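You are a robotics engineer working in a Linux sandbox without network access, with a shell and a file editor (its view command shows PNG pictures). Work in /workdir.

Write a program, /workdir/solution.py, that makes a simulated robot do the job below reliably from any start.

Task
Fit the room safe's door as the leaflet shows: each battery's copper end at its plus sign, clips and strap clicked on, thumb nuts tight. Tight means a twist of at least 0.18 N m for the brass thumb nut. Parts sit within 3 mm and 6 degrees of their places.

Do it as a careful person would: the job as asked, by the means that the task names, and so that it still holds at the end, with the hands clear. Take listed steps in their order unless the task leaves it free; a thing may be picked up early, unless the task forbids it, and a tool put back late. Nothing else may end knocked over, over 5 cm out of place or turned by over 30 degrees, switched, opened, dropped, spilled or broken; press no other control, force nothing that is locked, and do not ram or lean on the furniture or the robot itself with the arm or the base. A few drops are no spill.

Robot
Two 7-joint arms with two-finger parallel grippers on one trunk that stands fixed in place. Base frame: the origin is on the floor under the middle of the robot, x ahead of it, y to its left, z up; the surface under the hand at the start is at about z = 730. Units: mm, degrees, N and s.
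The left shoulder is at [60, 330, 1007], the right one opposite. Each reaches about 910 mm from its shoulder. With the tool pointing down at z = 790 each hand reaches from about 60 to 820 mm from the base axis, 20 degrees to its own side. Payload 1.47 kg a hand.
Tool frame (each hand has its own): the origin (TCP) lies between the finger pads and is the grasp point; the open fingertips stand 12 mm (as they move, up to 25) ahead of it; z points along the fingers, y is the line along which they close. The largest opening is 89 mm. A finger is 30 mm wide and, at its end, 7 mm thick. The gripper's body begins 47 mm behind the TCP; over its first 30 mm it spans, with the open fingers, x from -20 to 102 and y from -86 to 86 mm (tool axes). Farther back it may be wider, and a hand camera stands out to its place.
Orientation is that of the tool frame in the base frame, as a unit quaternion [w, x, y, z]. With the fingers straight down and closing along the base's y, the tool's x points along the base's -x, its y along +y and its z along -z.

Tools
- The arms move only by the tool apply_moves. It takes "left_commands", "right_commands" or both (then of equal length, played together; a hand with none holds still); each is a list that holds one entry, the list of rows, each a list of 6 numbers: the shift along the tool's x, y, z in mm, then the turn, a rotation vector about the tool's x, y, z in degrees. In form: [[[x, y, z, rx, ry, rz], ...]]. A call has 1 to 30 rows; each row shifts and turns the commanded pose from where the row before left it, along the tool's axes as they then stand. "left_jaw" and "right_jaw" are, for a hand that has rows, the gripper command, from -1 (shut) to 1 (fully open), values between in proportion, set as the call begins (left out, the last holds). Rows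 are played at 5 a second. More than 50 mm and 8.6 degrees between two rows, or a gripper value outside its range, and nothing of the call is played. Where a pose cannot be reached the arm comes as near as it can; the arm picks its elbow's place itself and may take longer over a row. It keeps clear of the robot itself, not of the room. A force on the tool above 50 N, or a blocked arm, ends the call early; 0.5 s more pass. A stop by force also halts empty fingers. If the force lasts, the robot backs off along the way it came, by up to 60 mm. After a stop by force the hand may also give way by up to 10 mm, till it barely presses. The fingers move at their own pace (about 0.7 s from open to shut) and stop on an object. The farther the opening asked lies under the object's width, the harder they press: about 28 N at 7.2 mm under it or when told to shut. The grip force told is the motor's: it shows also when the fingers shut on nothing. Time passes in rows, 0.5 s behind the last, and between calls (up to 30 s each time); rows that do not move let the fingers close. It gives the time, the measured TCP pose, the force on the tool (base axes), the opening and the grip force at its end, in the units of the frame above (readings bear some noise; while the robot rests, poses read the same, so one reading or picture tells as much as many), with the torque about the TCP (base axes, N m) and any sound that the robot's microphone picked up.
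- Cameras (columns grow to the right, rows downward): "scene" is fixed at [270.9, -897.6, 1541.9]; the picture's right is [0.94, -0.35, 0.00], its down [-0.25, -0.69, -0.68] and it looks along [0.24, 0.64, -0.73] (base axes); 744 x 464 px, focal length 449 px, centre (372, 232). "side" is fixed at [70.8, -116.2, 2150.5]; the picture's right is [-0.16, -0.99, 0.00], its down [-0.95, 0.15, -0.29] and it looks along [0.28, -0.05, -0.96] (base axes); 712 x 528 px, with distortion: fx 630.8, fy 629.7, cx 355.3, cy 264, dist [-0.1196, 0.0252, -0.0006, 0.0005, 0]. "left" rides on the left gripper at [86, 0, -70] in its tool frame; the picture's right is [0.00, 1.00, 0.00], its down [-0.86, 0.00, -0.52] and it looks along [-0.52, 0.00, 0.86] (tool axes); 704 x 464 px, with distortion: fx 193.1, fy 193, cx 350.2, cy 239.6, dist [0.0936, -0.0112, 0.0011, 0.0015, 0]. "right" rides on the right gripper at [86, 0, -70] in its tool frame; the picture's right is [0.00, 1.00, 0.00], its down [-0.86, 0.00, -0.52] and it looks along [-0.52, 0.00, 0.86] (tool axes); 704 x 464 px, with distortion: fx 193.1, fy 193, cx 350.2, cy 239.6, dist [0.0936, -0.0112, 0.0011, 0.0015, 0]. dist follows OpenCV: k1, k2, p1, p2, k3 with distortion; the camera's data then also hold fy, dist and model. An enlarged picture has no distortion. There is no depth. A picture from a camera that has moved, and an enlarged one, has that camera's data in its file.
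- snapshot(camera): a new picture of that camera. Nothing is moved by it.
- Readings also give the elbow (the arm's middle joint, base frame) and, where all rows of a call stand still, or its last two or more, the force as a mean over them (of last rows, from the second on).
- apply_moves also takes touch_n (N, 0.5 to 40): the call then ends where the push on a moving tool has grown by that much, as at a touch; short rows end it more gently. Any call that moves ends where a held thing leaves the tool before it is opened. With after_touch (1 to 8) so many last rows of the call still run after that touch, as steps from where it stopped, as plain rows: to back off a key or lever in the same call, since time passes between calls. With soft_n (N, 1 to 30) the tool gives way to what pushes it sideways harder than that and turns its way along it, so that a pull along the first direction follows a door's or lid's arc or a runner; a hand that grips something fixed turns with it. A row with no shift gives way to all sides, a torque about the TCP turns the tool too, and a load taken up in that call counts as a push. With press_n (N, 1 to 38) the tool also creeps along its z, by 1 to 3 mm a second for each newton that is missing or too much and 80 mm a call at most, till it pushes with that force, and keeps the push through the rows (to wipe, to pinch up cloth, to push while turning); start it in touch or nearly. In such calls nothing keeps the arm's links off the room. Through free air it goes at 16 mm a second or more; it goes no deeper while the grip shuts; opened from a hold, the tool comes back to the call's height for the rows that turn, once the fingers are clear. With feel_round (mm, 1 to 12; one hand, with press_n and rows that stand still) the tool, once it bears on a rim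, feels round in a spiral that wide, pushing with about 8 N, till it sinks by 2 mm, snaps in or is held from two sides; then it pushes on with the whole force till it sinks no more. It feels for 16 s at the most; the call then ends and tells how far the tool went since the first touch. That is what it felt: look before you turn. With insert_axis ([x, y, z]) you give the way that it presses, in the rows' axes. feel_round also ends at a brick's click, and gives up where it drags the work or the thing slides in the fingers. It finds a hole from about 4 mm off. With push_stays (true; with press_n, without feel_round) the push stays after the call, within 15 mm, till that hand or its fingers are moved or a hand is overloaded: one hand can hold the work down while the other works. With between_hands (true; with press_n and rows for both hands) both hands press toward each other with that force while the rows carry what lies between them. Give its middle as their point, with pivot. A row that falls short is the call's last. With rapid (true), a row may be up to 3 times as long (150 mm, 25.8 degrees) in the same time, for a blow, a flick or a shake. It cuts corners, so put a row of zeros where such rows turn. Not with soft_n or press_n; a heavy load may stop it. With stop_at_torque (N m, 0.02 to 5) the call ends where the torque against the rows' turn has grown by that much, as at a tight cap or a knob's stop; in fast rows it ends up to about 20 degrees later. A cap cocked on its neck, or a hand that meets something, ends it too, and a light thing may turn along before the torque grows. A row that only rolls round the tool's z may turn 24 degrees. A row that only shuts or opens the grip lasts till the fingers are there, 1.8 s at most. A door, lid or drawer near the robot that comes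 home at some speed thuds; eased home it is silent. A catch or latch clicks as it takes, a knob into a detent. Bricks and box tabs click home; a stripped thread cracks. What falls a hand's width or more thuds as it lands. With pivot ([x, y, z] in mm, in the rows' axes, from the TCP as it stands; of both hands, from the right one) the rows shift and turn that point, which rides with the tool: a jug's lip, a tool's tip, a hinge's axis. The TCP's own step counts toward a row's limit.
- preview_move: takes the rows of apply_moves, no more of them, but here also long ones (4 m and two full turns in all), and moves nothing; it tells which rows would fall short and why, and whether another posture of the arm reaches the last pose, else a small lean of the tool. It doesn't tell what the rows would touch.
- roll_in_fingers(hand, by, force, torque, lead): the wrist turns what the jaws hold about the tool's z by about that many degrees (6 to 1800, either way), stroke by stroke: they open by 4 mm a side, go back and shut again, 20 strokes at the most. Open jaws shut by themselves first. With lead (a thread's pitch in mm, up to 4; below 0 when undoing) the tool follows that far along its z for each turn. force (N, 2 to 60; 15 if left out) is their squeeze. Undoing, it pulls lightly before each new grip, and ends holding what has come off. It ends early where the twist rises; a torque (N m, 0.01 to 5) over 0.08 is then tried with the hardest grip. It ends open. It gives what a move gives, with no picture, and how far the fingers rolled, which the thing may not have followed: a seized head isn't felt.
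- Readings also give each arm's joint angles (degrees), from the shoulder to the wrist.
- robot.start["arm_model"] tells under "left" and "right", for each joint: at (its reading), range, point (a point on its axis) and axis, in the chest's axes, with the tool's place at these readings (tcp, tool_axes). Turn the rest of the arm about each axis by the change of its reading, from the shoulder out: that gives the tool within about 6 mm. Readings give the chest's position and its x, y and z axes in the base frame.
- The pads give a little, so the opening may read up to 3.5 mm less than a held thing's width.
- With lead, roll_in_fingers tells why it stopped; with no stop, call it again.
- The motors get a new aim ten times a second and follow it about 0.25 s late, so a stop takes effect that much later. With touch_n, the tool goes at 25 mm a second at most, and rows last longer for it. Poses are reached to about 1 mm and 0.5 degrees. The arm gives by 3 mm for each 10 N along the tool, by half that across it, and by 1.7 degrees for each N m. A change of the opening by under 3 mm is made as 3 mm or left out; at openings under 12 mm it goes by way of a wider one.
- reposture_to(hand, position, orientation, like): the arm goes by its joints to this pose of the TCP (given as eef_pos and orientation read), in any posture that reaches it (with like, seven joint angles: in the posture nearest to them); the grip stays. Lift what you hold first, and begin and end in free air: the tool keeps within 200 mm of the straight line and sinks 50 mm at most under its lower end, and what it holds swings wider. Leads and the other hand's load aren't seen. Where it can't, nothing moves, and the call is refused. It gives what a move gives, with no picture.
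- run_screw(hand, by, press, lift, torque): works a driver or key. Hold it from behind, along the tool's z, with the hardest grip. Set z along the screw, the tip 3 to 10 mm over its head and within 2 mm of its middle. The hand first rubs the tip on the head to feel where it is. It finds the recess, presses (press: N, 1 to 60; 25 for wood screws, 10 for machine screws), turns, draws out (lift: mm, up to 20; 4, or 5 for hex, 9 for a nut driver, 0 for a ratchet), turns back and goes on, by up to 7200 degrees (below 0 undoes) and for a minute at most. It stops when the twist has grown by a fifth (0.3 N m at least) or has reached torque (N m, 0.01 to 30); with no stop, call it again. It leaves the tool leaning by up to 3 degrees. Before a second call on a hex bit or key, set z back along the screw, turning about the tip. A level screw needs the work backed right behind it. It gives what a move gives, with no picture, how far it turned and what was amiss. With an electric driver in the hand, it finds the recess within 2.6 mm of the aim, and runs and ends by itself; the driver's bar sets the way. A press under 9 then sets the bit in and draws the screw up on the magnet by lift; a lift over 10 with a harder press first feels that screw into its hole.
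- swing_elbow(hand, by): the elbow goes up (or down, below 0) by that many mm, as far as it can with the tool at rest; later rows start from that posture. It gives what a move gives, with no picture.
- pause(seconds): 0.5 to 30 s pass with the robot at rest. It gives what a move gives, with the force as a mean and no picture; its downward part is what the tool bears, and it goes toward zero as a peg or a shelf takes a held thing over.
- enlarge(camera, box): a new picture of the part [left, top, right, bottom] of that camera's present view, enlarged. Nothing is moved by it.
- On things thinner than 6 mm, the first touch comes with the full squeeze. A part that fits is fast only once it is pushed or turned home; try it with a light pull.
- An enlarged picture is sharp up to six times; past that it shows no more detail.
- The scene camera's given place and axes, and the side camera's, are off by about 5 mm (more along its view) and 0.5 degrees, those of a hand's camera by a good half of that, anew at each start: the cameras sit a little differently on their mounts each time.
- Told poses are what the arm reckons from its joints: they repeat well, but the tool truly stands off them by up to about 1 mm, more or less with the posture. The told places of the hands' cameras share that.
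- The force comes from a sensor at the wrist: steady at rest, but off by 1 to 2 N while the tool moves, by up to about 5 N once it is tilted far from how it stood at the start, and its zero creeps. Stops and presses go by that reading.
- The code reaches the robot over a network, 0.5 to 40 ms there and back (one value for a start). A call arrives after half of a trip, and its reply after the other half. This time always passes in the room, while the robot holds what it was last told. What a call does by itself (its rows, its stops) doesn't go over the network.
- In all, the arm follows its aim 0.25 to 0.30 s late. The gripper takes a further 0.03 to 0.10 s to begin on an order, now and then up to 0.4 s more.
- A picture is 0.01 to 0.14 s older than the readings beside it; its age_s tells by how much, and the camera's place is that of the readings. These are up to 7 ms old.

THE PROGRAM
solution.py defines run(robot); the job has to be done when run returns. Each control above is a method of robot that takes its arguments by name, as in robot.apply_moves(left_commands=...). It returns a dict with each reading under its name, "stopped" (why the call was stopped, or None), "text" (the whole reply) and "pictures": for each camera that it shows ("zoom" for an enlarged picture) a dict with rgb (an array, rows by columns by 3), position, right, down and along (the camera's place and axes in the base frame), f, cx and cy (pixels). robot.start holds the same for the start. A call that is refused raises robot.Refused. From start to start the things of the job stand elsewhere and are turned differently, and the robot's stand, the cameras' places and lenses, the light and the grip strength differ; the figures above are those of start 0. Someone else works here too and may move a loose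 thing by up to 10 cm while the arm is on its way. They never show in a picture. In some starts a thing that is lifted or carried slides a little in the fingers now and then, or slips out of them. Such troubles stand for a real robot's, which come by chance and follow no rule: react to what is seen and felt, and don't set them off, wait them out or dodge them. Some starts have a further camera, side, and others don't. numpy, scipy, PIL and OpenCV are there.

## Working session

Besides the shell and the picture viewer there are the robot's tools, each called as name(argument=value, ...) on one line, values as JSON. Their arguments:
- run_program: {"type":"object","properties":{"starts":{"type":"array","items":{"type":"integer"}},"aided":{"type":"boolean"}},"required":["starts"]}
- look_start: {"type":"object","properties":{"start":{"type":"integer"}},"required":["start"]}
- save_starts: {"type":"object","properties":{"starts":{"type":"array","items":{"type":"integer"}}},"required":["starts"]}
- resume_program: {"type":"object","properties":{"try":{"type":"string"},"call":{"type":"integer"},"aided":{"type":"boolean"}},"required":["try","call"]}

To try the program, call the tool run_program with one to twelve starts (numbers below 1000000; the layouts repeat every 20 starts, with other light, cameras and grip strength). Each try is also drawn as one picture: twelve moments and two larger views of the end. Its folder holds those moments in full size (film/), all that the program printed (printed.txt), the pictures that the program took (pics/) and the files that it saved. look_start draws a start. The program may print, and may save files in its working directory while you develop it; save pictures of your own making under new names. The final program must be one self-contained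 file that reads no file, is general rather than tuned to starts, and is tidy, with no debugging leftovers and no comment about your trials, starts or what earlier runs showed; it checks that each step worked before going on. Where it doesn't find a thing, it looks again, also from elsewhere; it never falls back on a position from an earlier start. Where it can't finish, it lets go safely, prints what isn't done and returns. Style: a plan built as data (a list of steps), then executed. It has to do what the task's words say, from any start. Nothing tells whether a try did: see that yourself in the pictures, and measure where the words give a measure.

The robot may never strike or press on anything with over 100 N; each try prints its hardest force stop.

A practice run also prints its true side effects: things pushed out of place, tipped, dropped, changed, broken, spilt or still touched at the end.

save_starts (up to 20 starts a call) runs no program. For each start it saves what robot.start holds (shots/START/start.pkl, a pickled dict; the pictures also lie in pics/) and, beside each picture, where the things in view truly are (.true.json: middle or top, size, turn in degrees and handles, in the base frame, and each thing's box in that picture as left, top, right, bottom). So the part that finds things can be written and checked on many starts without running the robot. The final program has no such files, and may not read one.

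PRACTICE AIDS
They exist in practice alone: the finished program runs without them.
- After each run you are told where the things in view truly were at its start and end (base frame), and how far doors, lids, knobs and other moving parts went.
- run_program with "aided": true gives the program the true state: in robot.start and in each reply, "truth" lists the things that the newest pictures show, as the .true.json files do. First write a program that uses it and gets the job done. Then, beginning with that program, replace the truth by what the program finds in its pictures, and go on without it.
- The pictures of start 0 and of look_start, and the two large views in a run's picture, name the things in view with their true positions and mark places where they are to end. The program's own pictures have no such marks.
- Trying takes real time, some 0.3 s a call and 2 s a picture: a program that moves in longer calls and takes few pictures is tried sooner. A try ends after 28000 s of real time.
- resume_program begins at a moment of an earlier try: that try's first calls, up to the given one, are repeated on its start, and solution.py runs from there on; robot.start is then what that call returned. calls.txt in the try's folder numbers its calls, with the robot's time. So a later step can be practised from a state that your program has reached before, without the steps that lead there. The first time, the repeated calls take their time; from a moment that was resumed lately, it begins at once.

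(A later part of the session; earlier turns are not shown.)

```bash
cd /workdir && cat src/d_vision.py
```

```text
# ---------------------------------------------------------------- seeing

SCATTER = qmc.Halton(6, scramble=False).random(700) * 2 - 1


def sample(image, pixels):
    """Bilinear samples of an image at an array of (column, row) places."""
    grid = np.asarray(pixels, np.float32).reshape(len(pixels), -1, 2)
    values = cv2.remap(image, grid, None, cv2.INTER_LINEAR, borderMode=cv2.BORDER_CONSTANT)
    return values.reshape(np.shape(pixels)[:-1] + image.shape[2:])


def edge_tensor(rgb, blur):
    """Per pixel: the squared relative colour slope along x, across and along y."""
    smooth = cv2.GaussianBlur(rgb.astype(np.float32), (0, 0), blur)
    level = cv2.GaussianBlur(smooth, (0, 0), 3 * blur + 2) + 25
    dx, dy = (cv2.Scharr(smooth, -1, *d, scale=1 / 32) / level for d in ((1, 0), (0, 1)))
    return np.dstack([(dx * dx).mean(2), (dx * dy).mean(2), (dy * dy).mean(2)])


def slope_across(tensor, nx, ny):
    """The slope of edges whose normal is about (nx, ny); other edges count nothing."""
    across = tensor[..., 0] * nx * nx + 2 * tensor[..., 1] * nx * ny + tensor[..., 2] * ny * ny
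    return np.sqrt(np.maximum(3 * across - 2 * (tensor[..., 0] + tensor[..., 2]), 0))


class Picture:
    """A picture without distortion, and the camera that took it."""

    def __init__(self, data, mount, screens, table):
        self.rgb = data["rgb"]
        self.table = table  # The table's colour as this camera sees it.
        self.focal = data["f"]
        self.centre = np.array([data["cx"], data["cy"]]) - 0.5
        self.told = pose(data["position"])
        self.told[:3, :3] = Rotation.from_matrix(
            np.c_[data["right"], data["down"], data["along"]]).as_matrix()
        self.camera = self.told @ mount
        self.tool = self.told @ inverse(CAMERA_IN_TOOL)
        self.screens = [(shape, self.tool) for shape in screens]
        self.tensor = edge_tensor(self.rgb, 0.9)
        slope = np.sqrt(self.tensor[::4, ::4, 0] + self.tensor[::4, ::4, 2])
        self.grain = float(np.percentile(slope, 45))

    def project(self, points):
        local = carry(inverse(self.camera), points)
        return local[..., :2] / np.maximum(local[..., 2:], 1.0) * self.focal + self.centre

    def pixel_at(self, points):
        """The size of a pixel at these points, in mm."""
        return float(np.mean((points - self.camera[:3, 3]) @ self.camera[:3, 2])) / self.focal

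    def on_table(self, pixel):
        ray = self.camera[:3, :3] @ np.r_[(pixel - self.centre) / self.focal, 1]
        return self.camera[:3, 3] + ray * (self.camera[2, 3] - TABLE) / max(-ray[2], 0.1)

    def inside(self, pixels, border=3):
        limit = np.array(self.rgb.shape[1::-1]) - border
        return ((pixels > border) & (pixels < limit)).all(-1)

    def screened(self, points, others=()):
        """Which points are out of the picture, or behind the hand or other things."""
        hidden = ~self.inside(self.project(points))
        for shape, frame in [*self.screens, *others]:
            back = inverse(frame)
            hidden[~hidden] = shape.hides(carry(back, points[~hidden]),
                                          carry(back, self.camera[:3, 3]), 0.7)
        return hidden

    def shows(self, thing, others=()):
        """The share of a thing that is in view."""
        return 1 - self.screened(carry(thing.frame, thing.kind.rough.edges[::2, :3]), others).mean()

    def contour(self, shape, frame, others=()):
        """A shape's visible edge samples in the base frame: point, tangent, weight."""
        points, tangent, weight = shape.contour(carry(inverse(frame), self.camera[:3, 3]))
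        world = carry(frame, points)
        keep = ~self.screened(world, others)
        return world[keep], tangent[keep] @ frame[:3, :3].T, weight[keep]

    def ignore(self, shape, frame):
        """Blank out the edges that a known thing accounts for."""
        radius = max(2, round(1.2 / self.pixel_at(frame[:3, 3])))
        for pixel in self.project(self.contour(shape, frame)[0]).round().astype(int).tolist():
            cv2.circle(self.tensor, pixel, radius, (0, 0, 0), -1)

    def edges_near(self, points, tangent, reach):
        """Edges within reach mm to either side of contour samples.

        Gives each sample's sideways direction in space, the edges' offsets along it in mm and
        their strengths from 0 to 1.
        """
        sideways = unit(np.cross(tangent, points - self.camera[:3, 3]))
        pixels = self.project(points)
        along = unit(self.project(points + tangent * 0.1) - pixels)
        normal = along[:, ::-1] * [1, -1]
        scale = ((self.project(points + sideways * 0.1) - pixels) * normal).sum(1) * 10
        half = int(np.clip(reach * np.median(np.abs(scale)), 4, 60))
        steps = np.arange(-half, half + 1.0)
        places = pixels[:, None] + steps[:, None] * normal[:, None]
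        tensor = sum(sample(self.tensor, places + k * along[:, None]) for k in (-1.5, 0, 1.5)) / 3
        slope = slope_across(tensor, normal[:, :1], normal[:, 1:])
        left, middle, right = slope[:, :-2], slope[:, 1:-1], slope[:, 2:]
        peak = (middle > left) & (middle >= right)
        exact = steps[1:-1] + 0.5 * (right - left) / np.maximum(2 * middle - left - right, 1e-9)
        excess = np.maximum(middle - self.grain, 0) * peak
        strength = excess ** 2 / (excess ** 2 + (0.012 + self.grain) ** 2)
        best = np.argsort(-strength, axis=1)[:, :6]
        return (sideways, np.take_along_axis(exact, best, 1) / scale[:, None],
                np.take_along_axis(strength, best, 1))


def likeliest(offsets, strength, spread):
    """For each sample, the edge most likely to be its own: offset and trust."""
    trust = strength * np.exp(-0.5 * np.minimum((offsets / spread) ** 2, 50))
    best = trust.argmax(1)[:, None]
    return np.take_along_axis(offsets, best, 1)[:, 0], np.take_along_axis(trust, best, 1)[:, 0]


def twist_rows(points, sideways, frame):
    """How a small shift (mm) and turn (degrees) in a frame's axes move points sideways."""
    moment = np.cross(points - frame[:3, 3], sideways) * math.pi / 180
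    return np.hstack([sideways @ frame[:3, :3], moment @ frame[:3, :3]])


@dataclass(eq=False)
class Thing:
    """A thing of some kind at a pose, and how well the pictures showed it there (0 to 1)."""
    kind: Kind
    frame: np.ndarray
    score: float = 0.0

    @property
    def solid(self):
        return self.kind.rough, self.frame

    @property
    def middle(self):
        return carry(self.frame, self.kind.middle)

    @property
    def tilt(self):
        return float(slant(self.frame[:3, 2]))

    @property
    def perched(self):
        """Whether it lies on something rather than flat on the table."""
        return lowest(*self.solid) > TABLE + 2.5

    def refit(self, pictures, leeway, others):
        """Fit it to pictures, within a leeway along and about the base's axes."""
        kind, start, leeway = self.kind, self.frame, np.array(leeway, float)
        leeway[5] *= kind.period > 90 or abs(self.frame[2, 2]) < 0.99
        self.frame, self.score = fit(kind.rough, self.frame, pictures, leeway, others, pose(self.middle))
        if kind.rough is not kind.shape and pictures[0].pixel_at(self.middle) < 0.45:
            rest = (min(leeway[2], 1.5), *leeway[3:5] / 2, kind.period / 2)
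            self.frame, self.score = max((fit(kind.shape, frame, pictures, (*shift, *rest), others)
                                          for frame, shift in ((self.frame, (1, 1)), (start, leeway[:2]))),
                                         key=lambda result: result[1])
        roll = round(heading((self.frame[2, 2], -self.frame[2, 1])) / kind.roll) * kind.roll
        self.frame = self.frame @ turned_about(kind.middle, (roll, 0, 0), np.eye(4))

    def surround(self, gap):
        """Points on the table, so far outside its footprint."""
        hull = carry(self.frame, self.kind.rough.hull)
        outward = np.array([bearing(angle) for angle in range(0, 360, 15)])
        points = hull[(hull @ outward.T).argmax(0)] + outward * gap
        points = np.vstack([points, (points + np.roll(points, 1, 0))[::3] / 2])
        return np.c_[points[:, :2], np.full(len(points), TABLE)]


class Evidence:
    """The edges that pictures show near a shape's contour, linear in a twist about a pivot."""

    def __init__(self, shape, frame, pivot, pictures, others, reach):
        rows, offsets, strengths, weights, pixels = [], [], [], [], []
        for picture in pictures:
            points, tangent, weight = picture.contour(shape, frame, others)
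            if len(points) < 8:
                continue
            pixel = picture.pixel_at(points)
            sideways, offset, strength = picture.edges_near(points, tangent, reach + 3 * pixel)
            rows.append(twist_rows(points, sideways, pivot))
            offsets.append(offset), strengths.append(strength), weights.append(weight)
            pixels.append(np.full(len(points), pixel))
        self.found = bool(rows)
        if rows:
            self.rows, self.offsets, self.strengths, self.pixel, weight = map(
                np.concatenate, (rows, offsets, strengths, pixels, weights))
            self.weight = weight / weight.sum()

    def scores(self, twists, spread, most=250):
        """For each twist, the share of the contour that then lies on edges."""
        some = slice(None, None, 1 + len(self.rows) // most)
        moved = (twists @ self.rows[some].T).astype(np.float32)
        width = np.maximum(self.pixel[some], spread).astype(np.float32)
        best = np.zeros_like(moved)
        for offset, strength in zip(self.offsets[some].T, self.strengths[some].T):
            np.maximum(best, strength * np.exp(-0.5 * ((offset - moved) / width) ** 2), out=best)
        return best @ self.weight[some] / self.weight[some].sum()

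    def settle(self, twist, spreads, leeway, gone):
        """The best twist near this one. The prior draws the twist toward -gone."""
        prior = 1 / np.maximum(leeway / 2, 1e-3) ** 2
        for spread in spreads:
            width = np.maximum(self.pixel, spread)[:, None]
            miss, trust = likeliest(self.offsets - (self.rows @ twist)[:, None], self.strengths, width)
            weight = trust * self.weight / (0.03 + 0.1 * width[:, 0]) ** 2
            normal = self.rows.T @ (self.rows * weight[:, None]) + np.diag(prior)
            twist = twist + np.linalg.solve(normal, self.rows.T @ (weight * miss) - prior * (gone + twist))
        return twist


def fit(shape, frame, pictures, leeway, others=(), pivot=None):
    """Move a pose till the shape's contour lies on the pictures' edges; returns it and a score.

    The leeway tells how far it may be off along and about the axes of the pivot (its own frame
    if there is none). Others are solids that may hide the shape.
    """
    pivot = frame if pivot is None else pivot
    leeway, held = np.array(leeway, float), inverse(pivot) @ frame
    size = np.linalg.norm(carry(held, shape.edges[:, :3]), axis=1).max()
    reach = math.hypot(leeway[:3].max(), math.radians(leeway[3:].max()) * size)
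    evidence = Evidence(shape, frame, pivot, pictures, others, reach)
    if not evidence.found:
        return frame, 0.0
    tries, spread = np.vstack([np.zeros(6), SCATTER * leeway]), reach / 8
    leaders = tries[np.argsort(-evidence.scores(tries, spread))[:8]]
    settled = np.array([evidence.settle(twist, spread * np.array([1, 0.7, 0.5, 0.3, 0.2, 0]), leeway, 0)
                        for twist in leaders])
    merit = evidence.scores(settled, 0.15) - 0.01 * ((settled / np.maximum(leeway, 1e-3)) ** 2).sum(1)
    gone = settled[merit.argmax()]
    for spread in (max(0.4, reach / 12), 0.25, 0.15):
        there = pivot @ pose(gone[:3], gone[3:])
        evidence = Evidence(shape, there @ held, there, pictures, others, 2 * spread)
        if not evidence.found:
            return frame, 0.0
        twist = evidence.settle(np.zeros(6), [spread] * 4, leeway, gone)
        gone = gone + twist
    return pivot @ pose(gone[:3], gone[3:]) @ held, float(evidence.scores(twist[None], 0.25, 9999)[0])


# Ranges of redness, blueness and lightness against the table, as logarithms of ratios.
PAINTS = {
    "table": ((-0.04, 0.04), (-0.07, 0.03), (-0.5, 0.15)),
    "wood": ((0.1, 0.3), (-0.35, -0.1), (-0.6, 0.0)),
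    "slate": ((-0.16, -0.03), (0.12, 0.35), (-1.3, -0.3)),
    "steel": ((-0.1, 0.0), (0.05, 0.18), (-1.0, 0.7)),
    "white": ((-0.05, 0.02), (0.05, 0.16), (-0.1, 0.4)),
    "ivory": ((-0.03, 0.02), (0.015, 0.07), (0.02, 0.4)),
    "brass": ((0.0, 0.22), (-0.75, -0.25), (-0.8, 0.5)),
    "gilt": ((-0.15, 0.25), (-0.75, -0.2), (-0.9, 0.4)),
    "copper": ((0.2, 0.6), (-1.1, -0.25), (-1.4, 0.1)),
    "red": ((0.6, 1.2), (-0.25, 0.05), (-1.3, -0.3)),
    "blue": ((-0.8, -0.2), (0.35, 0.9), (-1.3, -0.2)),
    "teal": ((-1.4, -0.3), (0.03, 0.25), (-1.0, 0.0)),
    "green": ((-0.9, -0.15), (-0.3, 0.05), (-1.2, -0.1)),
    "black": ((-0.15, 0.05), (0.0, 0.3), (-2.5, -0.5)),
}


def log_colours(rgb):
    """Each pixel's redness, blueness and lightness; and the same for patches of 8 by 8."""
    red, green, blue = cv2.split(np.log(cv2.GaussianBlur(rgb.astype(np.float32), (0, 0), 1) + 8))
    colour = np.dstack([red - green, blue - green, green])
    return colour, cv2.resize(colour, None, fx=1 / 8, fy=1 / 8, interpolation=cv2.INTER_AREA)


def table_colour(rgb):
    """The table's colour in a wide view, where it is the yellowest of the large surfaces."""
    _, small = log_colours(rgb)
    low, high = np.percentile(small[..., 1], (8, 22))
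    return np.median(small[(small[..., 1] >= low) & (small[..., 1] <= high)], axis=0)


def tint(picture):
    """Each pixel's colour against that of the table near it."""
    (colour, small), table = log_colours(picture.rgb), picture.table
    for blur, lightness in ((30, 0.8), (4, 0.45)):
        weight = np.exp(-(((small - table) / (0.05, 0.04, lightness)) ** 2).sum(2))
        table = table + (cv2.GaussianBlur((small - table) * weight[..., None], (0, 0), blur)
                         / (cv2.GaussianBlur(weight, (0, 0), blur)[..., None] + 0.02))
    return colour - cv2.resize(table, colour.shape[1::-1]).astype(np.float32)


def likeness(tints, paint):
    """How well tints go with a paint, from 0 to 1. The ground is the table or the wooden rack."""
    if paint == "ground":
        return np.maximum(likeness(tints, "table"), likeness(tints, "wood"))
    low, high = np.array(PAINTS[paint], np.float32).T
    beyond = np.maximum(np.maximum(low - tints, tints - high), 0) / (0.25 * (high - low) + 0.005)
    return np.exp(-0.5 * (beyond ** 2).sum(-1))


class Overhead:
    """A picture laid flat on level planes, to search it for things of known shape."""

    def __init__(self, picture, cell, others=(), point=None, radius=550):
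        self.picture, self.cell, self.others = picture, cell, others
        point = picture.camera[:3, 3] if point is None else point
        size = np.array(picture.rgb.shape[1::-1])
        corners = np.array([picture.on_table(pixel) for pixel in rectangle(size / 2, size)])
        low = np.maximum(corners.min(0), point - radius)[:2]
        high = np.minimum(corners.max(0), point + radius)[:2]
        self.grid = np.dstack(np.meshgrid(*(np.arange(a, b, cell) for a, b in zip(low, high))))
        blur = 0.4 * cell / picture.pixel_at(picture.on_table(size / 2))
        self.smooth = cv2.GaussianBlur(picture.rgb, (0, 0), max(blur, 0.5))
        self.tint = tint(picture)
        self.border = 110
        self.planes, self.layers = {}, {}

    def plane(self, level):
        """At one height: the edges, the tints and what is out of view."""
        points = np.dstack([self.grid, np.full(self.grid.shape[:2], TABLE + level)])
        pixels, coarse = self.picture.project(points), points[::3, ::3]
        hidden = self.picture.screened(coarse.reshape(-1, 3), self.others).reshape(coarse.shape[:2])
        hidden = cv2.dilate(cv2.resize(hidden.astype(np.uint8), points.shape[1::-1]), None) > 0
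        return edge_tensor(sample(self.smooth, pixels), 0.5), sample(self.tint, pixels), hidden

    def layer(self, level, feature):
        """How well a paint, or an edge whose normal has some heading, shows at one height."""
        if level not in self.planes:
            self.planes[level] = self.plane(level)
        tensor, tints, hidden = self.planes[level]
        if isinstance(feature, str):
            strength = likeness(tints, feature)
        else:
            slope = slope_across(tensor, *bearing(feature)[:2]) ** 2
            strength = slope / (slope + 0.03 ** 2)
        strength = (cv2.blur(strength, (3, 3)) + cv2.dilate(strength, None)) / 2
        strength[hidden] = 0.2
        return np.pad((strength * 250).astype(np.uint8), self.border, constant_values=50)

    def mean(self, points, features):
        """The mean showing of features at points, with the points' origin in each cell."""
        rows, columns = self.grid.shape[:2]
        total = np.zeros((rows, columns), np.uint16)
        cells = np.round(points / self.cell / (1, 1, 2)).astype(int) + (self.border, self.border, 0)
        for (x, y, z), feature in zip(cells.tolist(), features):
            if (z, feature) not in self.layers:
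                self.layers[z, feature] = self.layer(z * 2 * self.cell, feature)
            total += self.layers[z, feature][y:y + rows, x:x + columns]
        return total * np.float32(1 / 250 / len(points))

    def search(self, kind, rest, count, yaws=None):
        """The likeliest poses of a thing in some resting pose, given over the table's level."""
        points, tangent = kind.rough.top_view(rest, 70)
        normals = np.degrees(np.arctan2(tangent[:, 1], tangent[:, 0])) + 90
        paints = [(paint, carry(rest, spots)) for paint, spots in kind.rough.paints.items()
                  if kind.rough.shown(spots, rest[2, :3] * 1e5).any()]
        if lowest(kind.rough, rest) < 1 and kind.grips:
            paints.append(("ground", Thing(kind, rest).surround(12) - UP * TABLE))
        period = kind.period if abs(rest[2, 2]) > 0.99 else 360
        step = math.degrees(2 * self.cell / np.linalg.norm(points[:, :2], axis=1).max())
        best, best_yaw = np.zeros(self.grid.shape[:2], np.float32), np.zeros(self.grid.shape[:2])
        for yaw in np.arange(*(yaws or (0, period if period > 90 else step)), step):
            turned = flat(0, 0, 0, yaw)
            merit = self.mean(carry(turned, points), np.round((normals + yaw) / 22.5) % 8 * 22.5) ** 2
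            for paint, spots in paints:
                merit *= 0.2 + 0.8 * self.mean(carry(turned, spots), [paint] * len(spots))
            best_yaw[merit > best] = yaw
            np.maximum(best, merit, out=best)
        found = []
        for _ in range(count):
            _, merit, _, (x, y) = cv2.minMaxLoc(best)
            found.append(Thing(kind, flat(*self.grid[y, x], TABLE, best_yaw[y, x]) @ rest, merit))
            cv2.circle(best, (x, y), 4, 0, -1)
        return found

    def colours(self, thing):
        """How well a thing's paints show, and the ground round it if it lies on that."""
        shape, frame = thing.solid
        eye, merit = carry(inverse(frame), self.picture.camera[:3, 3]), 1.0
        paints = [(paint, carry(frame, spots)) for paint, spots in shape.paints.items()]
        if not thing.perched:
            paints.append(("ground", thing.surround(12)))
        for paint, spots in paints:
            in_view = ~self.picture.screened(spots, self.others)
            shown = spots[in_view & shape.shown(carry(inverse(frame), spots), eye)]
            if len(shown):
                tints = sample(self.tint, self.picture.project(shown))
                merit *= min(1.0, 0.2 + likeness(tints, paint).mean())
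            else:
                merit *= 0.95 if in_view.any() and len(shape.paints) > 2 else 0.5
        return merit

    def telltale(self, thing):
        """How surely a thing lies this way up, where little but a small feature tells that."""
        picture, feature = self.picture, thing.kind.telltale
        if feature is None or picture.pixel_at(thing.middle) > 0.8:
            return 1.0
        if len(picture.contour(feature, thing.frame, self.others)[0]) < 12:
            return 0.75
        _, score = fit(feature, thing.frame, [picture], (1, 1, 1, 0.3, 0.3, 1), self.others)
        return min(1.0, 0.3 + 2 * score)

    def judge(self, thing, shift, turning):
        """A copy of a thing, fitted to the picture within so many mm and degrees, and scored."""
        picture, thing = self.picture, Thing(thing.kind, thing.frame)
        thing.refit([picture], (shift, shift, 1, 0.3, 0.3, turning), self.others)
        in_view = min(1.0, 0.3 + picture.shows(thing, self.others))
        thing.score *= self.colours(thing) * self.telltale(thing) * in_view
        return thing

    def recognise(self, kind, rest=np.eye(4), count=6, yaws=None):
        """Search for a kind of thing; gives what may be one, each fitted and scored."""
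        return [self.judge(thing, 2 * self.cell, 10 / self.cell)
                for thing in self.search(kind, rest, count, yaws) if thing.score > 0.1]
```

```bash
cd /workdir && grep -n "first thumb nut" runs/027_start63/notes.txt | head -3; awk '/STEP first thumb nut/{f=1} f' runs/027_start63/notes.txt | cut -c1-260 | head -90
```

```text
251:STEP first thumb nut 410.1
264:first thumb nut: the thumb nut didn't get tight (the grip shut on nothing)
265:STEP first thumb nut 445.0
STEP first thumb nut 410.1
 direct right 25.2 0 14 0.2 [ 515.32 -284.86  768.05] 0.0 pick 0.0 put 0.0
  [p92]  see thumb nut 0.65 [0.69 1.16 0.12] [ 0.  0. -0.]
  grip 25.2 14 23.9 27.2 [0.4, -0.1, 0.1] [-6.6, 31.5, -21.7, 114.0, 18.4, 37.8, -9.9] [ 0.17  0.15 -0.07] [ 529.83 -574.65  758.77]
  [p93]  held 0.72 moved [-0.17 -0.18  0.2 ] [ 0.01  0.01 -0.  ]
  [p94]  load 0.72 0.72 0.74 0 [-0. -0.  0.] [-0.  0.  0.] 23.9
  door 0.71 [-0.38 -0.09  0.43] [-0.03  0.07 -0.02] 731.07
  line 14.52
  [p95]  load 0.69 0.69 0.72 0 [-0.  0.  0.] [ 0. -0. -0.] 23.9
  door 0.77 [0.39 0.12 0.01] [-0.01  0.05  0.05] 731.05
  line 0.76
  down [-0.18 -0.28  1.53] [-0.2, -0.2, 0.4] 
  roll the grip shut on nothing 190.0 [515.3, -285.3, 796.5] [25.3, 14.7, -19.6, 131.0, 8.6, 35.4, 10.1] 
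first thumb nut: the thumb nut didn't get tight (the grip shut on nothing)
STEP first thumb nut 445.0
  [p96]  [p97]  identify thumb nut [(0.39, array([ 521., -216.,  765.]), 18), (0.35, array([ 519., -221.,  768.]), 151), (0.33, array([ 523., -214.,  769.]), 171)]
  [p98]  [p99]  [p100]  identify thumb nut [(0.23, array([ 520., -212.,  765.]), 177), (0.23, array([ 520., -212.,  769.]), 154), (0.22, array([ 520., -214.,  769.]), 151)]
  [p101]  [p102]  [p103]  [p104]  [p105]  [p106]survey [('door', array([ 443., -259.]), 0.68), ('leaflet', array([ 752., -264.]), 0.79), ('battery rack', array([527.,   7.]), 0.66), ('thumb nut', array([ 576., -462.]), 0.84), ('thumb nut', array([458., -13.]),
  [p107]  [p108]  [p109]  identify thumb nut [(0.19, array([465.,  12., 742.]), 90), (0.19, array([465.,  22., 744.]), 91), (0.17, array([484.,  -9., 748.]), 136)]
  [p110]  [p111]  identify thumb nut [(0.27, array([ 511., -209.,  765.]), 173), (0.21, array([ 508., -209.,  773.]), 140), (0.21, array([ 515., -207.,  770.]), 124)]
  [p112]  [p113]  identify thumb nut [(0.28, array([ 477., -340.,  776.]), 90), (0.27, array([ 477., -343.,  774.]), 90), (0.25, array([ 478., -343.,  778.]), 74)]
  [p114]  [p115]  [p116]  identify thumb nut [(0.53, array([ 504., -310.,  745.]), 34), (0.29, array([ 508., -314.,  760.]), 101), (0.26, array([ 504., -308.,  750.]), 63)]
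first thumb nut: there is no way to take the thumb nut
STEP first thumb nut 597.4
  [p117]  [p118]  identify thumb nut [(0.37, array([ 520., -215.,  765.]), 20), (0.33, array([ 521., -211.,  765.]), 3), (0.31, array([ 519., -222.,  763.]), 18)]
  [p119]  [p120]  [p121]  identify thumb nut [(0.22, array([ 522., -211.,  772.]), 149), (0.21, array([ 519., -213.,  767.]), 22), (0.21, array([ 520., -211.,  769.]), 150)]
  [p122]  [p123]  [p124]  identify thumb nut [(0.25, array([ 502., -337.,  772.]), 101), (0.24, array([ 506., -309.,  764.]), 147), (0.22, array([ 504., -338.,  772.]), 93)]
  [p125]  [p126]  [p127]  [p128]  [p129]  [p130]survey [('door', array([ 443., -259.]), 0.68), ('leaflet', array([ 752., -264.]), 0.77), ('battery rack', array([527.,   7.]), 0.66), ('thumb nut', array([ 576., -462.]), 0.84), ('thumb nut', array([459., -14.]),
  [p131]  [p132]  [p133]  identify thumb nut [(0.19, array([477., -12., 744.]), 100), (0.18, array([476.,  -1., 746.]), 96), (0.17, array([474.,  -7., 752.]), 72)]
  [p134]  [p135]  identify thumb nut [(0.29, array([ 513., -208.,  767.]), 161), (0.25, array([ 512., -206.,  771.]), 140), (0.22, array([ 511., -208.,  767.]), 178)]
  [p136]  [p137]  [p138]  identify thumb nut [(0.2, array([ 518., -215.,  770.]), 167), (0.19, array([ 518., -211.,  772.]), 146), (0.19, array([ 516., -214.,  769.]), 150)]
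  [p139]  [p140]  identify thumb nut [(0.53, array([ 503., -308.,  748.]), 143), (0.31, array([ 503., -309.,  746.]), 173), (0.26, array([ 504., -314.,  747.]), 90)]
  [p141]  [p142]  [p143]  identify thumb nut [(0.47, array([ 504., -308.,  749.]), 147), (0.47, array([ 504., -310.,  746.]), 32), (0.25, array([ 504., -306.,  752.]), 164)]
first thumb nut: there is no way to take the thumb nut
STEP first thumb nut 838.1
  [p144]  [p145]  [p146]  [p147]  [p148]  [p149]survey [('door', array([ 443., -259.]), 0.68), ('leaflet', array([ 752., -264.]), 0.77), ('battery rack', array([527.,   7.]), 0.66), ('thumb nut', array([ 576., -462.]), 0.84)]
  [p150]  [p151]  identify thumb nut [(0.36, array([ 503., -336.,  773.]), 91), (0.33, array([ 520., -222.,  763.]), 17), (0.31, array([ 519., -223.,  763.]), 0)]
  [p152]  [p153]  [p154]  identify thumb nut [(0.52, array([ 504., -308.,  749.]), 145), (0.47, array([ 504., -310.,  746.]), 35), (0.33, array([ 504., -308.,  747.]), 25)]
first thumb nut: there is no way to take the thumb nut
STEP first thumb nut 916.8
  [p155]  [p156]  identify thumb nut [(0.37, array([ 520., -215.,  765.]), 20), (0.34, array([ 517., -220.,  766.]), 180), (0.32, array([ 519., -220.,  769.]), 156)]
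  [p157]  [p158]  [p159]  identify thumb nut [(0.24, array([ 520., -212.,  768.]), 154), (0.22, array([ 516., -215.,  769.]), 152), (0.21, array([ 520., -214.,  766.]), 33)]
  [p160]  [p161]  [p162]  [p163]  [p164]  [p165]survey [('door', array([ 443., -259.]), 0.68), ('leaflet', array([ 752., -264.]), 0.77), ('battery rack', array([527.,   7.]), 0.66), ('thumb nut', array([ 576., -462.]), 0.84), ('thumb nut', array([478., 480.]),
  [p166]first thumb nut: the left arm didn't get there (stopped in row 6 (left hand): the force on the tool passed its limit at 78 N (the readings are from after the stop); the commanded pose is now the measured one)
STEP first thumb nut 1039.3
  [p167]  [p168]  identify thumb nut [(0.37, array([ 521., -215.,  765.]), 20), (0.33, array([ 503., -334.,  771.]), 90), (0.31, array([ 522., -211.,  765.]), 3)]
  [p169]  [p170]  [p171]  identify thumb nut [(0.24, array([ 521., -212.,  766.]), 29), (0.22, array([ 520., -214.,  765.]), 20), (0.18, array([ 520., -214.,  764.]), 2)]
  [p172]  [p173]  [p174]  identify thumb nut [(0.56, array([ 504., -308.,  749.]), 145), (0.22, array([ 507., -341.,  772.]), 78), (0.22, array([ 504., -339.,  774.]), 89)]
first thumb nut: there is no way to take the thumb nut
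STEP first thumb nut 1099.2
  [p175]  [p176]  [p177]  [p178]  [p179]  [p180]survey [('door', array([ 443., -259.]), 0.68), ('leaflet', array([ 752., -265.]), 0.77), ('battery rack', array([527.,   7.]), 0.66), ('thumb nut', array([ 576., -462.]), 0.84)]
  [p181]  [p182]  identify thumb nut [(0.34, array([ 517., -219.,  765.]), 178), (0.34, array([ 521., -211.,  764.]), 2), (0.32, array([ 524., -210.,  774.]), 146)]
  [p183]  [p184]  [p185]  identify thumb nut [(0.25, array([ 521., -213.,  767.]), 22), (0.24, array([ 519., -213.,  768.]), 148), (0.23, array([ 520., -212.,  766.]), 32)]
  [p186]  [p187]  [p188]  [p189]  [p190]  [p191]survey [('door', array([ 443., -259.]), 0.68), ('leaflet', array([ 752., -265.]), 0.79), ('battery rack', array([527.,   7.]), 0.66), ('thumb nut', array([ 576., -462.]), 0.84), ('thumb nut', array([459., -14.]),
  [p192]  [p193]  [p194]  identify thumb nut [(0.17, array([478., -11., 742.]), 79), (0.16, array([465.,  -3., 743.]), 90), (0.16, array([462.,   0., 746.]), 90)]
  [p195]  [p196]  identify thumb nut [(0.24, array([ 514., -209.,  765.]), 180), (0.24, array([ 516., -209.,  768.]), 157), (0.23, array([ 512., -207.,  766.]), 12)]
  [p197]  [p198]  identify thumb nut [(0.3, array([ 478., -342.,  779.]), 84), (0.3, array([ 477., -341.,  776.]), 88), (0.27, array([ 485., -367.,  767.]), 85)]
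  [p199]  [p200]  [p201]  identify thumb nut [(0.29, array([ 502., -333.,  774.]), 90), (0.28, array([ 505., -332.,  773.]), 93), (0.24, array([ 510., -325.,  770.]), 84)]
  [p202]  [p203]  [p204]  identify thumb nut [(0.17, array([ 503., -353.,  758.]), 102), (0.16, array([ 504., -354.,  764.]), 101), (0.16, array([ 505., -362.,  767.]), 105)]
 ferry right 25.2 60 14 67.8 [ 590.14 -413.91  730.52] 5.0 pick 30.0 put 55.0
  [p205]  see thumb nut 0.16 [-0.56 -0.56 -0.7 ] [-0.2  -0.03 -0.04]
first thumb nut: the thumb nut isn't where it was
STEP first thumb nut 1358.8
  [p206]  [p207]  identify thumb nut [(0.37, array([ 519., -224.,  762.]), 30), (0.36, array([ 519., -227.,  768.]), 4), (0.35, array([ 517., -223.,  769.]), 171)]
  [p208]  [p209]  [p210]  identify thumb nut [(0.25, array([ 521., -213.,  770.]), 154), (0.23, array([ 520., -213.,  768.]), 149), (0.23, array([ 521., -213.,  766.]), 24)]
  [p211]  [p212]  [p213]  [p214]  [p215]  [p216]survey [('door', array([ 443., -259.]), 0.68), ('leaflet', array([ 752., -264.]), 0.78), ('battery rack', array([527.,   7.]), 0.66), ('thumb nut', array([ 576., -462.]), 0.84)]
  [p217]  [p218]  identify thumb nut [(0.26, array([ 513., -206.,  770.]), 142), (0.25, array([ 516., -209.,  767.]), 159), (0.24, array([ 513., -208.,  766.]), 28)]
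  [p219]  [p220]  identify thumb nut [(0.52, array([ 503., -308.,  748.]), 142), (0.42, array([ 502., -307.,  749.]), 155), (0.3, array([ 477., -344.,  773.]), 93)]
  [p221]  [p222]  [p223]  identify thumb nut [(0.47, array([ 504., -308.,  749.]), 144), (0.46, array([ 504., -310.,  746.]), 31), (0.37, array([ 504., -307.,  750.]), 154)]
  [p224]  [p225]  [p226]  identify thumb nut [(0.28, array([ 505., -332.,  775.]), 93), (0.25, array([ 501., -332.,  775.]), 83), (0.22, array([ 502., -326.,  770.]), 88)]
first thumb nut: there is no way to take the thumb nut
STEP first thumb nut 1511.5
  [p227]  [p228]  identify thumb nut [(0.36, array([ 502., -339.,  771.]), 90), (0.35, array([ 517., -219.,  765.]), 178), (0.32, array([ 517., -220.,  768.]), 177)]
  [p229]  [p230]  [p231]  identify thumb nut [(0.26, array([ 503., -344.,  772.]), 99), (0.25, array([ 504., -338.,  768.]), 92), (0.22, array([ 499., -338.,  766.]), 111)]
  [p232]  [p233]  [p234]  identify thumb nut [(0.23, array([ 521., -213.,  770.]), 155), (0.22, array([ 521., -213.,  769.]), 148), (0.22, array([ 515., -213.,  770.]), 134)]
  [p235]  [p236]  [p237]  [p238]  [p239]  [p240]survey [('door', array([ 443., -259.]), 0.68), ('leaflet', array([ 752., -264.]), 0.78), ('battery rack', array([527.,   7.]), 0.66), ('thumb nut', array([ 576., -462.]), 0.84), ('thumb nut', array([458., -14.]),
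  [p241]  [p242]  [p243]  identify thumb nut [(0.19, array([466.,  16., 742.]), 92), (0.19, array([465.,  12., 741.]), 90), (0.18, array([461., -10., 742.]), 90)]
  [p244]  [p245]  identify thumb nut [(0.27, array([ 512., -206.,  771.]), 140), (0.23, array([ 511., -208.,  767.]), 180), (0.22, array([ 511., -208.,  763.]), 2)]
  [p246]  [p247]  [p248]  identify thumb nut [(0.22, array([ 519., -210.,  772.]), 146), (0.2, array([ 520., -211.,  765.]), 17), (0.19, array([ 520., -215.,  770.]), 23)]
  [p249]  [p250]  identify thumb nut [(0.32, array([ 477., -345.,  774.]), 93), (0.31, array([ 477., -341.,  774.]), 87), (0.3, array([ 477., -341.,  777.]), 90)]
  [p251]  [p252]  [p253]  identify thumb nut [(0.27, array([ 499., -326.,  771.]), 89), (0.27, array([ 503., -326.,  771.]), 91), (0.27, array([ 502., -333.,  777.]), 86)]
 ferry right 25.2 60 9 70.6 [ 590.14 -413.91  730.52] 5.0 pick 29.0 put 55.0
  [p254]  see thumb nut 0.2 [-0.57 -0.08 -0.91] [ 1.65 -0.11  0.04]
first thumb nut: the thumb nut isn't where it was
Not done: first thumb nut, second thumb nut
MEM 280 MB cpu 936
```

```bash
cd /workdir && awk '/STEP first thumb nut/{f=1} f' runs/027_start62/notes.txt | cut -c1-260 | head -90; grep -n "NUT\b\|def nut\|thumb nut" src/c_models.py
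```

```text
STEP first thumb nut 597.0
 direct right 25.2 0 14 0.6 [ 534.97 -252.75  766.73] 0.0 pick 0.0 put 0.0
  elbow ([233.9, -458.1, 1212.0], [133.9, -38.6, -135.9, 101.3, -32.7, 53.9, 12.2]) [ 248.18 -359.28 1236.05] [242.0, -398.9, 1232.1] [154.0, -31.1, -160.5, 102.6, -13.3, 48.7, 0.1]
  [p113]  see thumb nut 0.7 [4.89 2.7  0.16] [ 0.    0.01 -6.  ]
  grip 25.2 14 25.5 25.8 [0.3, 0.6, 1.3] [145.1, -41.0, -149.8, 101.4, -27.9, 45.2, 15.2] [-0.52 -0.63 -0.26] [ 629.92 -414.67  758.86]
  [p114]  held 0.77 moved [-0.18 -0.76  0.1 ] [ 0.01 -0.02  0.  ]
  [p115]  load 0.81 0.81 0.81 0 [-0. -0.  0.] [ 0.  0. -0.] 25.5
  door 0.69 [0.31 0.04 0.07] [-0.04 -0.02 -0.03] 729.4
  line 16.16
  [p116]  load 0.81 0.81 0.82 0 [ 0.  0. -0.] [-0. -0. -0.] 25.5
  door 0.7 [-0.11 -0.26 -0.45] [ 0.   -0.02 -0.01] 728.96
  line 0.49
  down [ 0.18 -0.28  1.03] [0.1, 0.5, 1.7] 
  roll None 1060.0 [535.7, -253.0, 794.2] [136.9, -28.9, -126.7, 124.7, -34.6, 41.6, 172.3] 
  roll None 900.0 [535.1, -252.9, 792.3] [136.1, -29.1, -126.2, 125.4, -36.1, 40.7, 174.0] 
  roll the twist at the wrist rose to the torque asked for 222.0 [535.3, -253.1, 791.3] [119.9, -54.5, -103.7, 122.0, -64.5, 60.5, 2.7] 
  [p117]  door 0.78 [0.72 0.85 0.36] [-0.01 -0.   -0.07] 729.33
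  seated 0.74 [0.32 0.26 0.74] [-0.38  0.29 -0.  ]
STEP second thumb nut 769.4
 direct right 25.2 0 14 1.1 [ 393.11 -231.72  766.72] 0.0 pick 0.0 put 0.0
  elbow ([249.0, -480.0, 1181.1], [131.0, -48.3, -121.7, 98.3, -46.7, 61.0, 85.1]) [ 254.02 -340.29 1232.78] [251.0, -387.1, 1228.0] [157.6, -32.6, -157.6, 100.8, -15.6, 49.5, 66.9]
  [p118]  see thumb nut 0.78 [1.33 1.51 0.04] [-0.01 -0.   -6.  ]
  grip 25.2 14 25.9 26.1 [-0.3, 0.6, 0.7] [148.0, -42.8, -146.3, 100.4, -31.5, 46.6, 83.0] [-0.67 -0.63 -0.97] [ 637.67 -359.57  758.77]
  [p119]  held 0.79 moved [ 0.03 -0.19  0.05] [0.01 0.01 0.  ]
  [p120]  load 0.81 0.81 0.81 0 [0. 0. 0.] [0. 0. 0.] 25.9
  door 0.83 [-0.11 -0.47  0.44] [-0.04  0.   -0.07] 729.76
  line 15.39
  [p121]  load 0.82 0.82 0.82 0 [-0.  0.  0.] [ 0.  0. -0.] 25.9
  door 0.83 [-0.87  0.7  -0.14] [-0.02 -0.02  0.05] 729.7
  line 1.06
  down [-1.11 -0.46 -1.11] [1.7, 1.6, -2.5] 
  roll the grip shut on nothing 150.0 [391.9, -231.5, 795.4] [68.4, -5.7, -53.4, 154.0, -9.0, 29.8, -28.0] 
second thumb nut: the thumb nut didn't get tight (the grip shut on nothing)
STEP second thumb nut 806.9
  [p122]  [p123]  identify thumb nut [(0.37, array([ 384., -248.,  743.]), 6), (0.34, array([ 503., -283.,  761.]), 83), (0.34, array([ 382., -250.,  741.]), 10)]
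  [p124]  [p125]  [p126]  identify thumb nut [(0.54, array([ 383., -248.,  743.]), 2), (0.45, array([ 383., -248.,  746.]), 177), (0.42, array([ 384., -248.,  744.]), 9)]
 ferry right 25.2 0 3 44.2 [ 388.78 -417.66  730.  ] 0.0 pick 2.0 put 0.0
  [p127]  see thumb nut 0.77 [ 0.5  -0.08 -0.44] [ 0.27  0.58 -5.99]
second thumb nut: the fingers met something on their way to the thumb nut
STEP second thumb nut 863.6
  [p128]  [p129]  identify thumb nut [(0.52, array([ 383., -249.,  742.]), 6), (0.51, array([ 383., -249.,  746.]), 2), (0.49, array([ 383., -248.,  744.]), 10)]
  [p130]  [p131]  [p132]  identify thumb nut [(0.53, array([ 383., -248.,  742.]), 2), (0.44, array([ 383., -248.,  745.]), 178), (0.32, array([ 385., -250.,  745.]), 2)]
second thumb nut: there is no way to take the thumb nut
STEP second thumb nut 888.6
  [p133]  [p134]  [p135]  [p136]  [p137]  [p138]survey [('door', array([ 469., -217.]), 0.72), ('leaflet', array([ 808., -216.]), 0.84), ('battery rack', array([569.,  50.]), 0.73)]
  [p139]  [p140]  identify thumb nut [(0.5, array([ 383., -248.,  743.]), 6), (0.39, array([ 382., -249.,  747.]), 160), (0.36, array([ 383., -251.,  739.]), 19)]
  [p141]  [p142]  [p143]  identify thumb nut [(0.5, array([ 384., -248.,  743.]), 1), (0.42, array([ 384., -248.,  746.]), 179), (0.34, array([ 385., -250.,  746.]), 1)]
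  [p144]  [p145]  [p146]  identify thumb nut [(0.24, array([ 515., -306.,  766.]), 91), (0.19, array([ 515., -309.,  782.]), 87), (0.19, array([ 515., -303.,  768.]), 39)]
 ferry right 25.2 0 5 37.1 [ 368.78 -417.66  730.  ] 0.0 pick 1.0 put 0.0
  elbow ([20.0, -218.0, 1280.1], [133.3, 26.0, -114.5, 157.1, 38.4, 39.7, -44.6]) [  47.39 -333.2  1304.45] [35.9, -282.9, 1300.1] [156.5, 15.7, -140.1, 158.8, 18.2, 33.6, -29.7]
  [p147]  see thumb nut 0.73 [-0.2   0.26  0.09] [-0.37 -0.05  0.01]
  grip 25.2 5 24.4 23.5 [0.4, 0.1, 1.2] [149.1, 4.2, -133.5, 160.4, 7.2, 21.3, -21.1] [-0.    0.38 -0.12] [ 372.6  -254.08  770.82]
  [p148]  held 0.85 moved [ 0.41 -0.03 -0.45] [-0.28  0.5   0.01]
second thumb nut: the right arm didn't get there (stopped in row 3 (right hand): the held thing left the tool; the commanded pose is now the measured one)
STEP second thumb nut 1033.8
  [p149]  [p150]  identify thumb nut [(0.69, array([ 390., -281.,  745.]), 27), (0.44, array([ 387., -280.,  745.]), 173), (0.41, array([ 389., -282.,  745.]), 45)]
  [p151]  [p152]  [p153]  identify thumb nut [(0.51, array([ 390., -280.,  745.]), 28), (0.49, array([ 388., -280.,  748.]), 152), (0.35, array([ 386., -281.,  747.]), 157)]
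 ferry right 25.2 30 5 58.9 [ 388.78 -417.66  730.  ] 0.0 pick 7.0 put 30.0
  [p154]  see thumb nut 0.57 [-0.15 -0.39  0.53] [-1.    0.33 -1.13]
  grip 25.2 5 24.8 24.8 [-0.8, -0.4, 5.3] [120.7, 2.8, -108.3, 155.4, -6.7, 29.8, 16.0] [ 0.62 -0.14  0.41] [ 377.88 -277.76  773.09]
  [p155]  held 0.48 moved [ 0.78  0.05 -0.21] [ 0.36 -0.76  0.03]
  [p156]  load 0.53 0.53 0.63 0 [0. 0. 0.] [-0. -0. -0.] 24.1
 direct right 25.2 0 14 0.6 [ 393.5  -230.77  767.16] 0.0 pick 0.0 put 0.0
  [p157]  see thumb nut 0.5 [ 0.21  1.21 -0.09] [ 0.01 -0.   -0.  ]
  grip 25.2 14 24.1 23.2 [0.9, -0.3, 1.4] [108.3, -5.6, -125.6, 155.6, -11.9, 21.5, -21.6] [-0.89  0.25 -0.08] [ 389.79 -416.95  758.58]
  [p158]  held 0.44 moved [ 0.39 -0.33 -0.27] [-0. -0.  0.]
  [p159]  load 0.46 0.47 0.65 0 [0. 0. 0.] [-0. -0. -0.] 24.1
  door 0.83 [ 0.23 -0.27 -0.19] [-0.01  0.05  0.5 ] 729.57
  line 16.94
  [p160]  load 0.35 0.39 0.63 0 [-0. -0.  0.] [-0.  0.  0.] 24.1
  door 0.81 [ 0.01 -0.76  0.01] [ 0.01 -0.09 -0.31] 729.55
  line 1.18
  down [-0.19 -0.53  3.3 ] [0.4, -0.3, 1.7] 
  again0 [ 0.01 -0.23  2.9 ] [0.6, -0.1, 0.7] 
  again1 [-0.35  0.16  2.9 ] [0.2, 0.4, 1.8] 
  again1 [-0.25  0.26  2.7 ] [0.5, 0.1, 0.4] 
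  again2 [-0.02  0.08  2.7 ] [0.5, 0.2, 0.9] 
  again2 [0.08 0.08 2.4 ] [0.3, 0.1, 0.7] 
  again3 [0.32 0.21 2.2 ] [0.1, 0.0, 2.1] 
  again3 [ 0.62 -0.19  2.2 ] [0.5, -0.2, 1.9] 
  again4 [-0.8  -0.26  2.3 ] [0.6, -0.3, 0.9] 
  again4 [-0.7  -0.36  2.3 ] [0.0, 0.3, 2.3] 
  [p161]  load 0.27 0.39 0.69 2 [-1.58 -1.89 -1.77] [ 3.36 -2.02  0.03] 24.1
second thumb nut: the thumb nut has slid in the fingers
STEP second thumb nut 1128.3
  [p162]  load 0.66 0.66 0.7 0 [-0.  0.  0.] [-0. -0.  0.] 24.1
  [p163]  [p164]  identify thumb nut [(0.9, array([ 388., -418.,  737.]), 180), (0.79, array([ 389., -418.,  737.]), 0), (0.43, array([ 388., -418.,  733.]), 0)]
  [p165]  [p166]  [p167]  identify thumb nut [(0.71, array([ 390., -418.,  737.]), 180), (0.56, array([ 389., -419.,  736.]), 0), (0.31, array([ 390., -419.,  733.]), 0)]
 ferry right 25.2 130 3 472.4 [ 395.33 -419.41  744.21] 95.0 pick 50.0 put 35.0
  [p168]  see thumb nut 0.67 [-0.24  0.27  0.14] [-0.01  0.   -3.09]
163:def nut_shape():
236:NUT = Kind("thumb nut", nut_shape(), 0, (
```

```bash
cd /workdir && sed -n 155,274p src/c_models.py; grep -n -A8 "^roll_in_fingers" runs/027_start63/replies.txt | cut -c1-300 | head -40
```

```text
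def barrel_shape():
    shape = Shape(1).rod((0, 0), 9.95, 0, 24, bevel=1.7).rod((0, 0), 11, 21.2, 25.8, bevel=1.3)
    shape.circle((0, 0), 5.95, 26).circle((0, 0), 3.65, 26)
    return shape.paint("brass", (-5.5, 5.5), (-5.5, 5.5), 4, 22)


def nut_shape():
    shape = Shape(1).rod((0, 0), 6, 0, 3.4, weight=0).rod((0, 0), 12.6, 3.4, 13.6, bevel=0.3)
    return shape.circle((0, 0), 3.2, 13.6).paint("brass", (-6, 6), (-6, 6), 6.5, 10.5)


def motor_shape():
    shaft = pose((0, 0, 10)) @ ALONG_X
    shape = Shape(1.2).box((-20.5, 0), (32.7, 23.6), 0.2, 19.8, bevel=3.7)
    shape.box((-38, 0), (2.45, 21.2), 1, 19, bevel=1.4)
    shape.line((-35, -7, 19.8), (-35, 7, 19.8)).line((-35, -7, 0.2), (-35, 7, 0.2), -UP)
    shape.rod((0, 0), 0.95, -4.1, 14.5, frame=shaft, foot=False)
    shape.rod((0, 0), 3.95, 14.5, 38.5, frame=shaft, weight=0.5)
    return shape.paint("steel", (-28, -20, -12), (-7, 7), 5, 15).paint("copper", (20, 26, 32), (0,), 10)


def board_shape():
    shape = Shape(1.2).box((0, 0), (58, 44), 0, 1.5).box((0, 0), (19.8, 16), 1.5, 18, bevel=0.6)
    shape.rod((-19, 12), 5.9, 1.5, 8.9, bevel=0.5).box((19.4, -10.4), (11, 11), 1.5, 3.2)
    shape.circle((22, 15), 2.75, 1.5).circle((-22, -15), 2.75, 1.5)
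    shape.paint("blue", (-5, 5), (-3, 3), 18).paint("black", (-20, -18), (12,), 9)
    shape.paint("green", (-25, 25), (0,), 0.75).paint("green", (-8, -1.6, 8), (16,), 0.75)
    return shape.paint("gilt", (-8, -1.6, 8), (-17, -14), 1.5)


def battery_shape():
    axis = pose((0, 0, 7)) @ ALONG_X
    shape = Shape(1).rod((0, 0), 7, -25, 23.3, bevel=0.4, frame=axis).band(7, 8.5, axis)
    shape.rod((0, 0), 2.8, 23.3, 24.8, bevel=0.3, frame=axis, weight=0.5, foot=False)
    shape.paint("teal", (-19, -13, -7, -1), (-2.5, 2.5), 11)
    return shape.paint("copper", (13, 16, 19), (-2.5, 2.5), 11)


OVER, ON_SIDE, ON_LEFT, ON_RIGHT = (180, 0, 0), (0, 90, 0), (-90, 0, 0), (90, 0, 0)

DOOR = Kind("door", door_shape())
LEAFLET = Kind("leaflet", leaflet_shape())
RACK = Kind("battery rack", rack_shape(), 180)
BAR = Kind("locking bar", bar_shape(), 360, (
    Grip(18, BY_Y, (-22, 0, 9), (3,)), Grip(18, BY_Y, (-42, 0, 9), (2,)),
    Grip(18, ROUND_X, (-3, 0, 9), (3.5,)), Grip(18, BY_Y, (22, 0, 9), (5,))),
    (ON_LEFT, ON_RIGHT), telltale=pin_shape(1, 0))
CLIP = Kind("clip", staple_shape(15.3, 33.6, 15.4, 5.25, "red"), 180, (
    Grip(33.6, BY_Y, (0, 0, 8), (4, 1, -2, -5)), Grip(15.3, BY_X, (0, 0, 12.8), (2.3, 7)),
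    *(Grip(15.3, line, (0, y, 7.7), (2, -3)) for line in (BY_X, BY_Z) for y in (-15, 15))),
    (ON_SIDE, OVER, ON_LEFT))
YOKE = Kind("yoke", link_shape((21.4, 119.5), 3.9, (14, 39.7), 48, "brass"), 180, (
    Grip(14, BY_X, (0, 0, 11), (5, 1)), Grip(39.7, BY_Y, (0, 0, 11), (5, 1)),
    *(Grip(14, BY_X, (0, y, 11), (5, 1)) for y in (-12, 12)),
    Grip(21.4, BY_X, (0, 0, 2), (4,)), Grip(17, BY_Z, (0, 0, 8.5), (2, -2)),
    Grip(39.7, BY_Y, (0, 0, 14.5), (2, -1))), ((0, 106, 0), OVER))
BARREL = Kind("key barrel", barrel_shape(), 0, (
    Grip(21.7, ROUND_Z, (0, 0, 22), (9, 4)), Grip(20, ROUND_Z, (0, 0, 10), (2, -2))),
    ((0, 87, 0), OVER))
MOTOR = Kind("motor", motor_shape(), 360, (
    *(Grip(24, BY_Y, (x, 0, 10), (3, 0)) for x in (-19, -29, -10)),
    Grip(20, BY_Z, (-20, 0, 10), (2,))), (ON_LEFT, ON_RIGHT, (0, -90, 0)), roll=180)
SMALL_GEAR = gear_kind("small gear", 15, 11.6, 14.0, "blue", (0, 130, 0))
LARGE_GEAR = gear_kind("large gear", 28, 22.55, 24.9, "ivory")
BOARD = Kind("circuit board", board_shape(), 360, (
    Grip(16, BY_Y, (0, 0, 14), (3.5,)), Grip(19.8, BY_X, (0, 0, 14), (3.5,)),
    *(Grip(44, BY_Y, (x, 0, 1), (5,)) for x in (0, -18, 18))), (OVER, (130, 0, 0), (-137, 0, 0)))
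BATTERY = Kind("battery", battery_shape(), 360, (
    Grip(50, BY_X, (0, 0, 7), (1, -2)), *(Grip(14, BY_Y, (x, 0, 7), (4.5, 2)) for x in (0, -16, 16))),
    roll=0.1)
STRAP = Kind("strap", staple_shape(18, 95.1, 13.8, 4, "white"), 180, (
    *(Grip(18, BY_X, (0, y, 12), (3, 6)) for y in (0, -20, 20, -36, 36)),
    *(Grip(18, BY_X, (0, y, 7), (3, 0)) for y in (-45, 45)),
    Grip(4, BY_Z, (0, 0, 11.8), (0,))), (ON_SIDE, OVER))
BRIDGE = Kind("gear bridge", link_shape((23.2, 167.1), 3.75, (12, 55.3), 72, "steel"), 180, (
    Grip(12, BY_X, (0, 0, 11), (4.5, 1)), Grip(55.3, BY_Y, (0, 0, 11), (4.5, 1)),
    *(Grip(12, BY_X, (0, y, 11), (4.5, 1)) for y in (-18, 18)),
    Grip(23.2, BY_X, (0, 0, 2), (4,)), Grip(17, BY_Z, (0, 0, 8.5), (2, -2)),
    Grip(55.3, BY_Y, (0, 0, 14.5), (2, -1))), ((0, 113, 0), OVER))
NUT = Kind("thumb nut", nut_shape(), 0, (
    Grip(25.2, ROUND_Z, (0, 0, 8.5), (5, 2.5, -1)), Grip(13.6, BY_Z, (0, 0, 6.8), (4,))), (OVER, ON_SIDE))


# ---------------------------------------------------------------- the hand

CAMERA_IN_TOOL = pose((86.2, 0, -69.45), (0, -31.12, 0)) @ flat(0, 0, 0, 90)
HAND_BODY = (Shape(12).box((0, 0), (58, 108), -100, -45, weight=0)
             .box((0, 0), (76, 108), -170, -100, weight=0).rod((0, 0), 52, -300, -170, weight=0)
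             .box((-46, 0), (28, 38), -124, -78, weight=0).box((55, 0), (44, 16), -135, -85, weight=0)
             .box((91, 0), (42, 38), -102, -60, weight=0))


def fingertip(width):
    """How far the fingertips stand ahead of the TCP at an opening."""
    return math.sqrt(55.25 ** 2 - (width / 2 - 8.9) ** 2) - 29.95


@cache
def fingers(width, play=0.0):
    """The room that the fingers take at an opening and at up to play mm more."""
    shape, tip = Shape(4), fingertip(width)
    for side, (breadth, thickness, back, front) in product((1, -1), (
            (30, 7.2, 42, 0), (16, 14.1, 42, 10.5), (32, 22, 52, 38), (32, 38, 66, 50), (16, 53, 95, 62))):
        depth = thickness + play / 2
        shape.box((0, side * (width + depth) / 2), (breadth, depth), tip - back, tip - front, weight=0)
    return shape


def finger_outline(width):
    """The lines along which the hand's camera sees the fingers against the background."""
    shape, tip = Shape(0.8), fingertip(width)
    lines = [((15, 2.8, -1.46), (15, 5.8, -1.46)), ((15, 7.08, -3), (15, 7.08, -10)),
             ((6.95, 10.7, -10.58), (6.95, 13.3, -10.58)), ((6.95, 14.05, -12), (6.95, 14.05, -30)),
             ((-9, 0.08, -0.43), (9, 0.08, -0.43)), ((-15.44, 0.08, -6), (-15.44, 0.08, -26))]
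    for ends in lines:
        for side in (1, -1):
            shape.line(*((x, side * (width / 2 + y), tip + z) for x, y, z in ends), -UP)
    return shape
5035:roll_in_fingers {'hand': 'right', 'by': 1800, 'force': 15, 'torque': 0.3, 'lead': 1.0}
5036-time: 444.3
5037-left_eef_pos: [358.7, 477.9, 1087.3]
5038-left_orientation: [-0.001, 0.976, 0.216, 0.0]
5039-left_contact_force: [0.5, 0.2, -0.1]
5040-left_mean force: [0.45, 0.15, -0.2]
5041-left_wrist_torque: [-0.02, 0.06, 0.02]
5042-left_width: 21.3
5043-left_grip_force: 0.0
```

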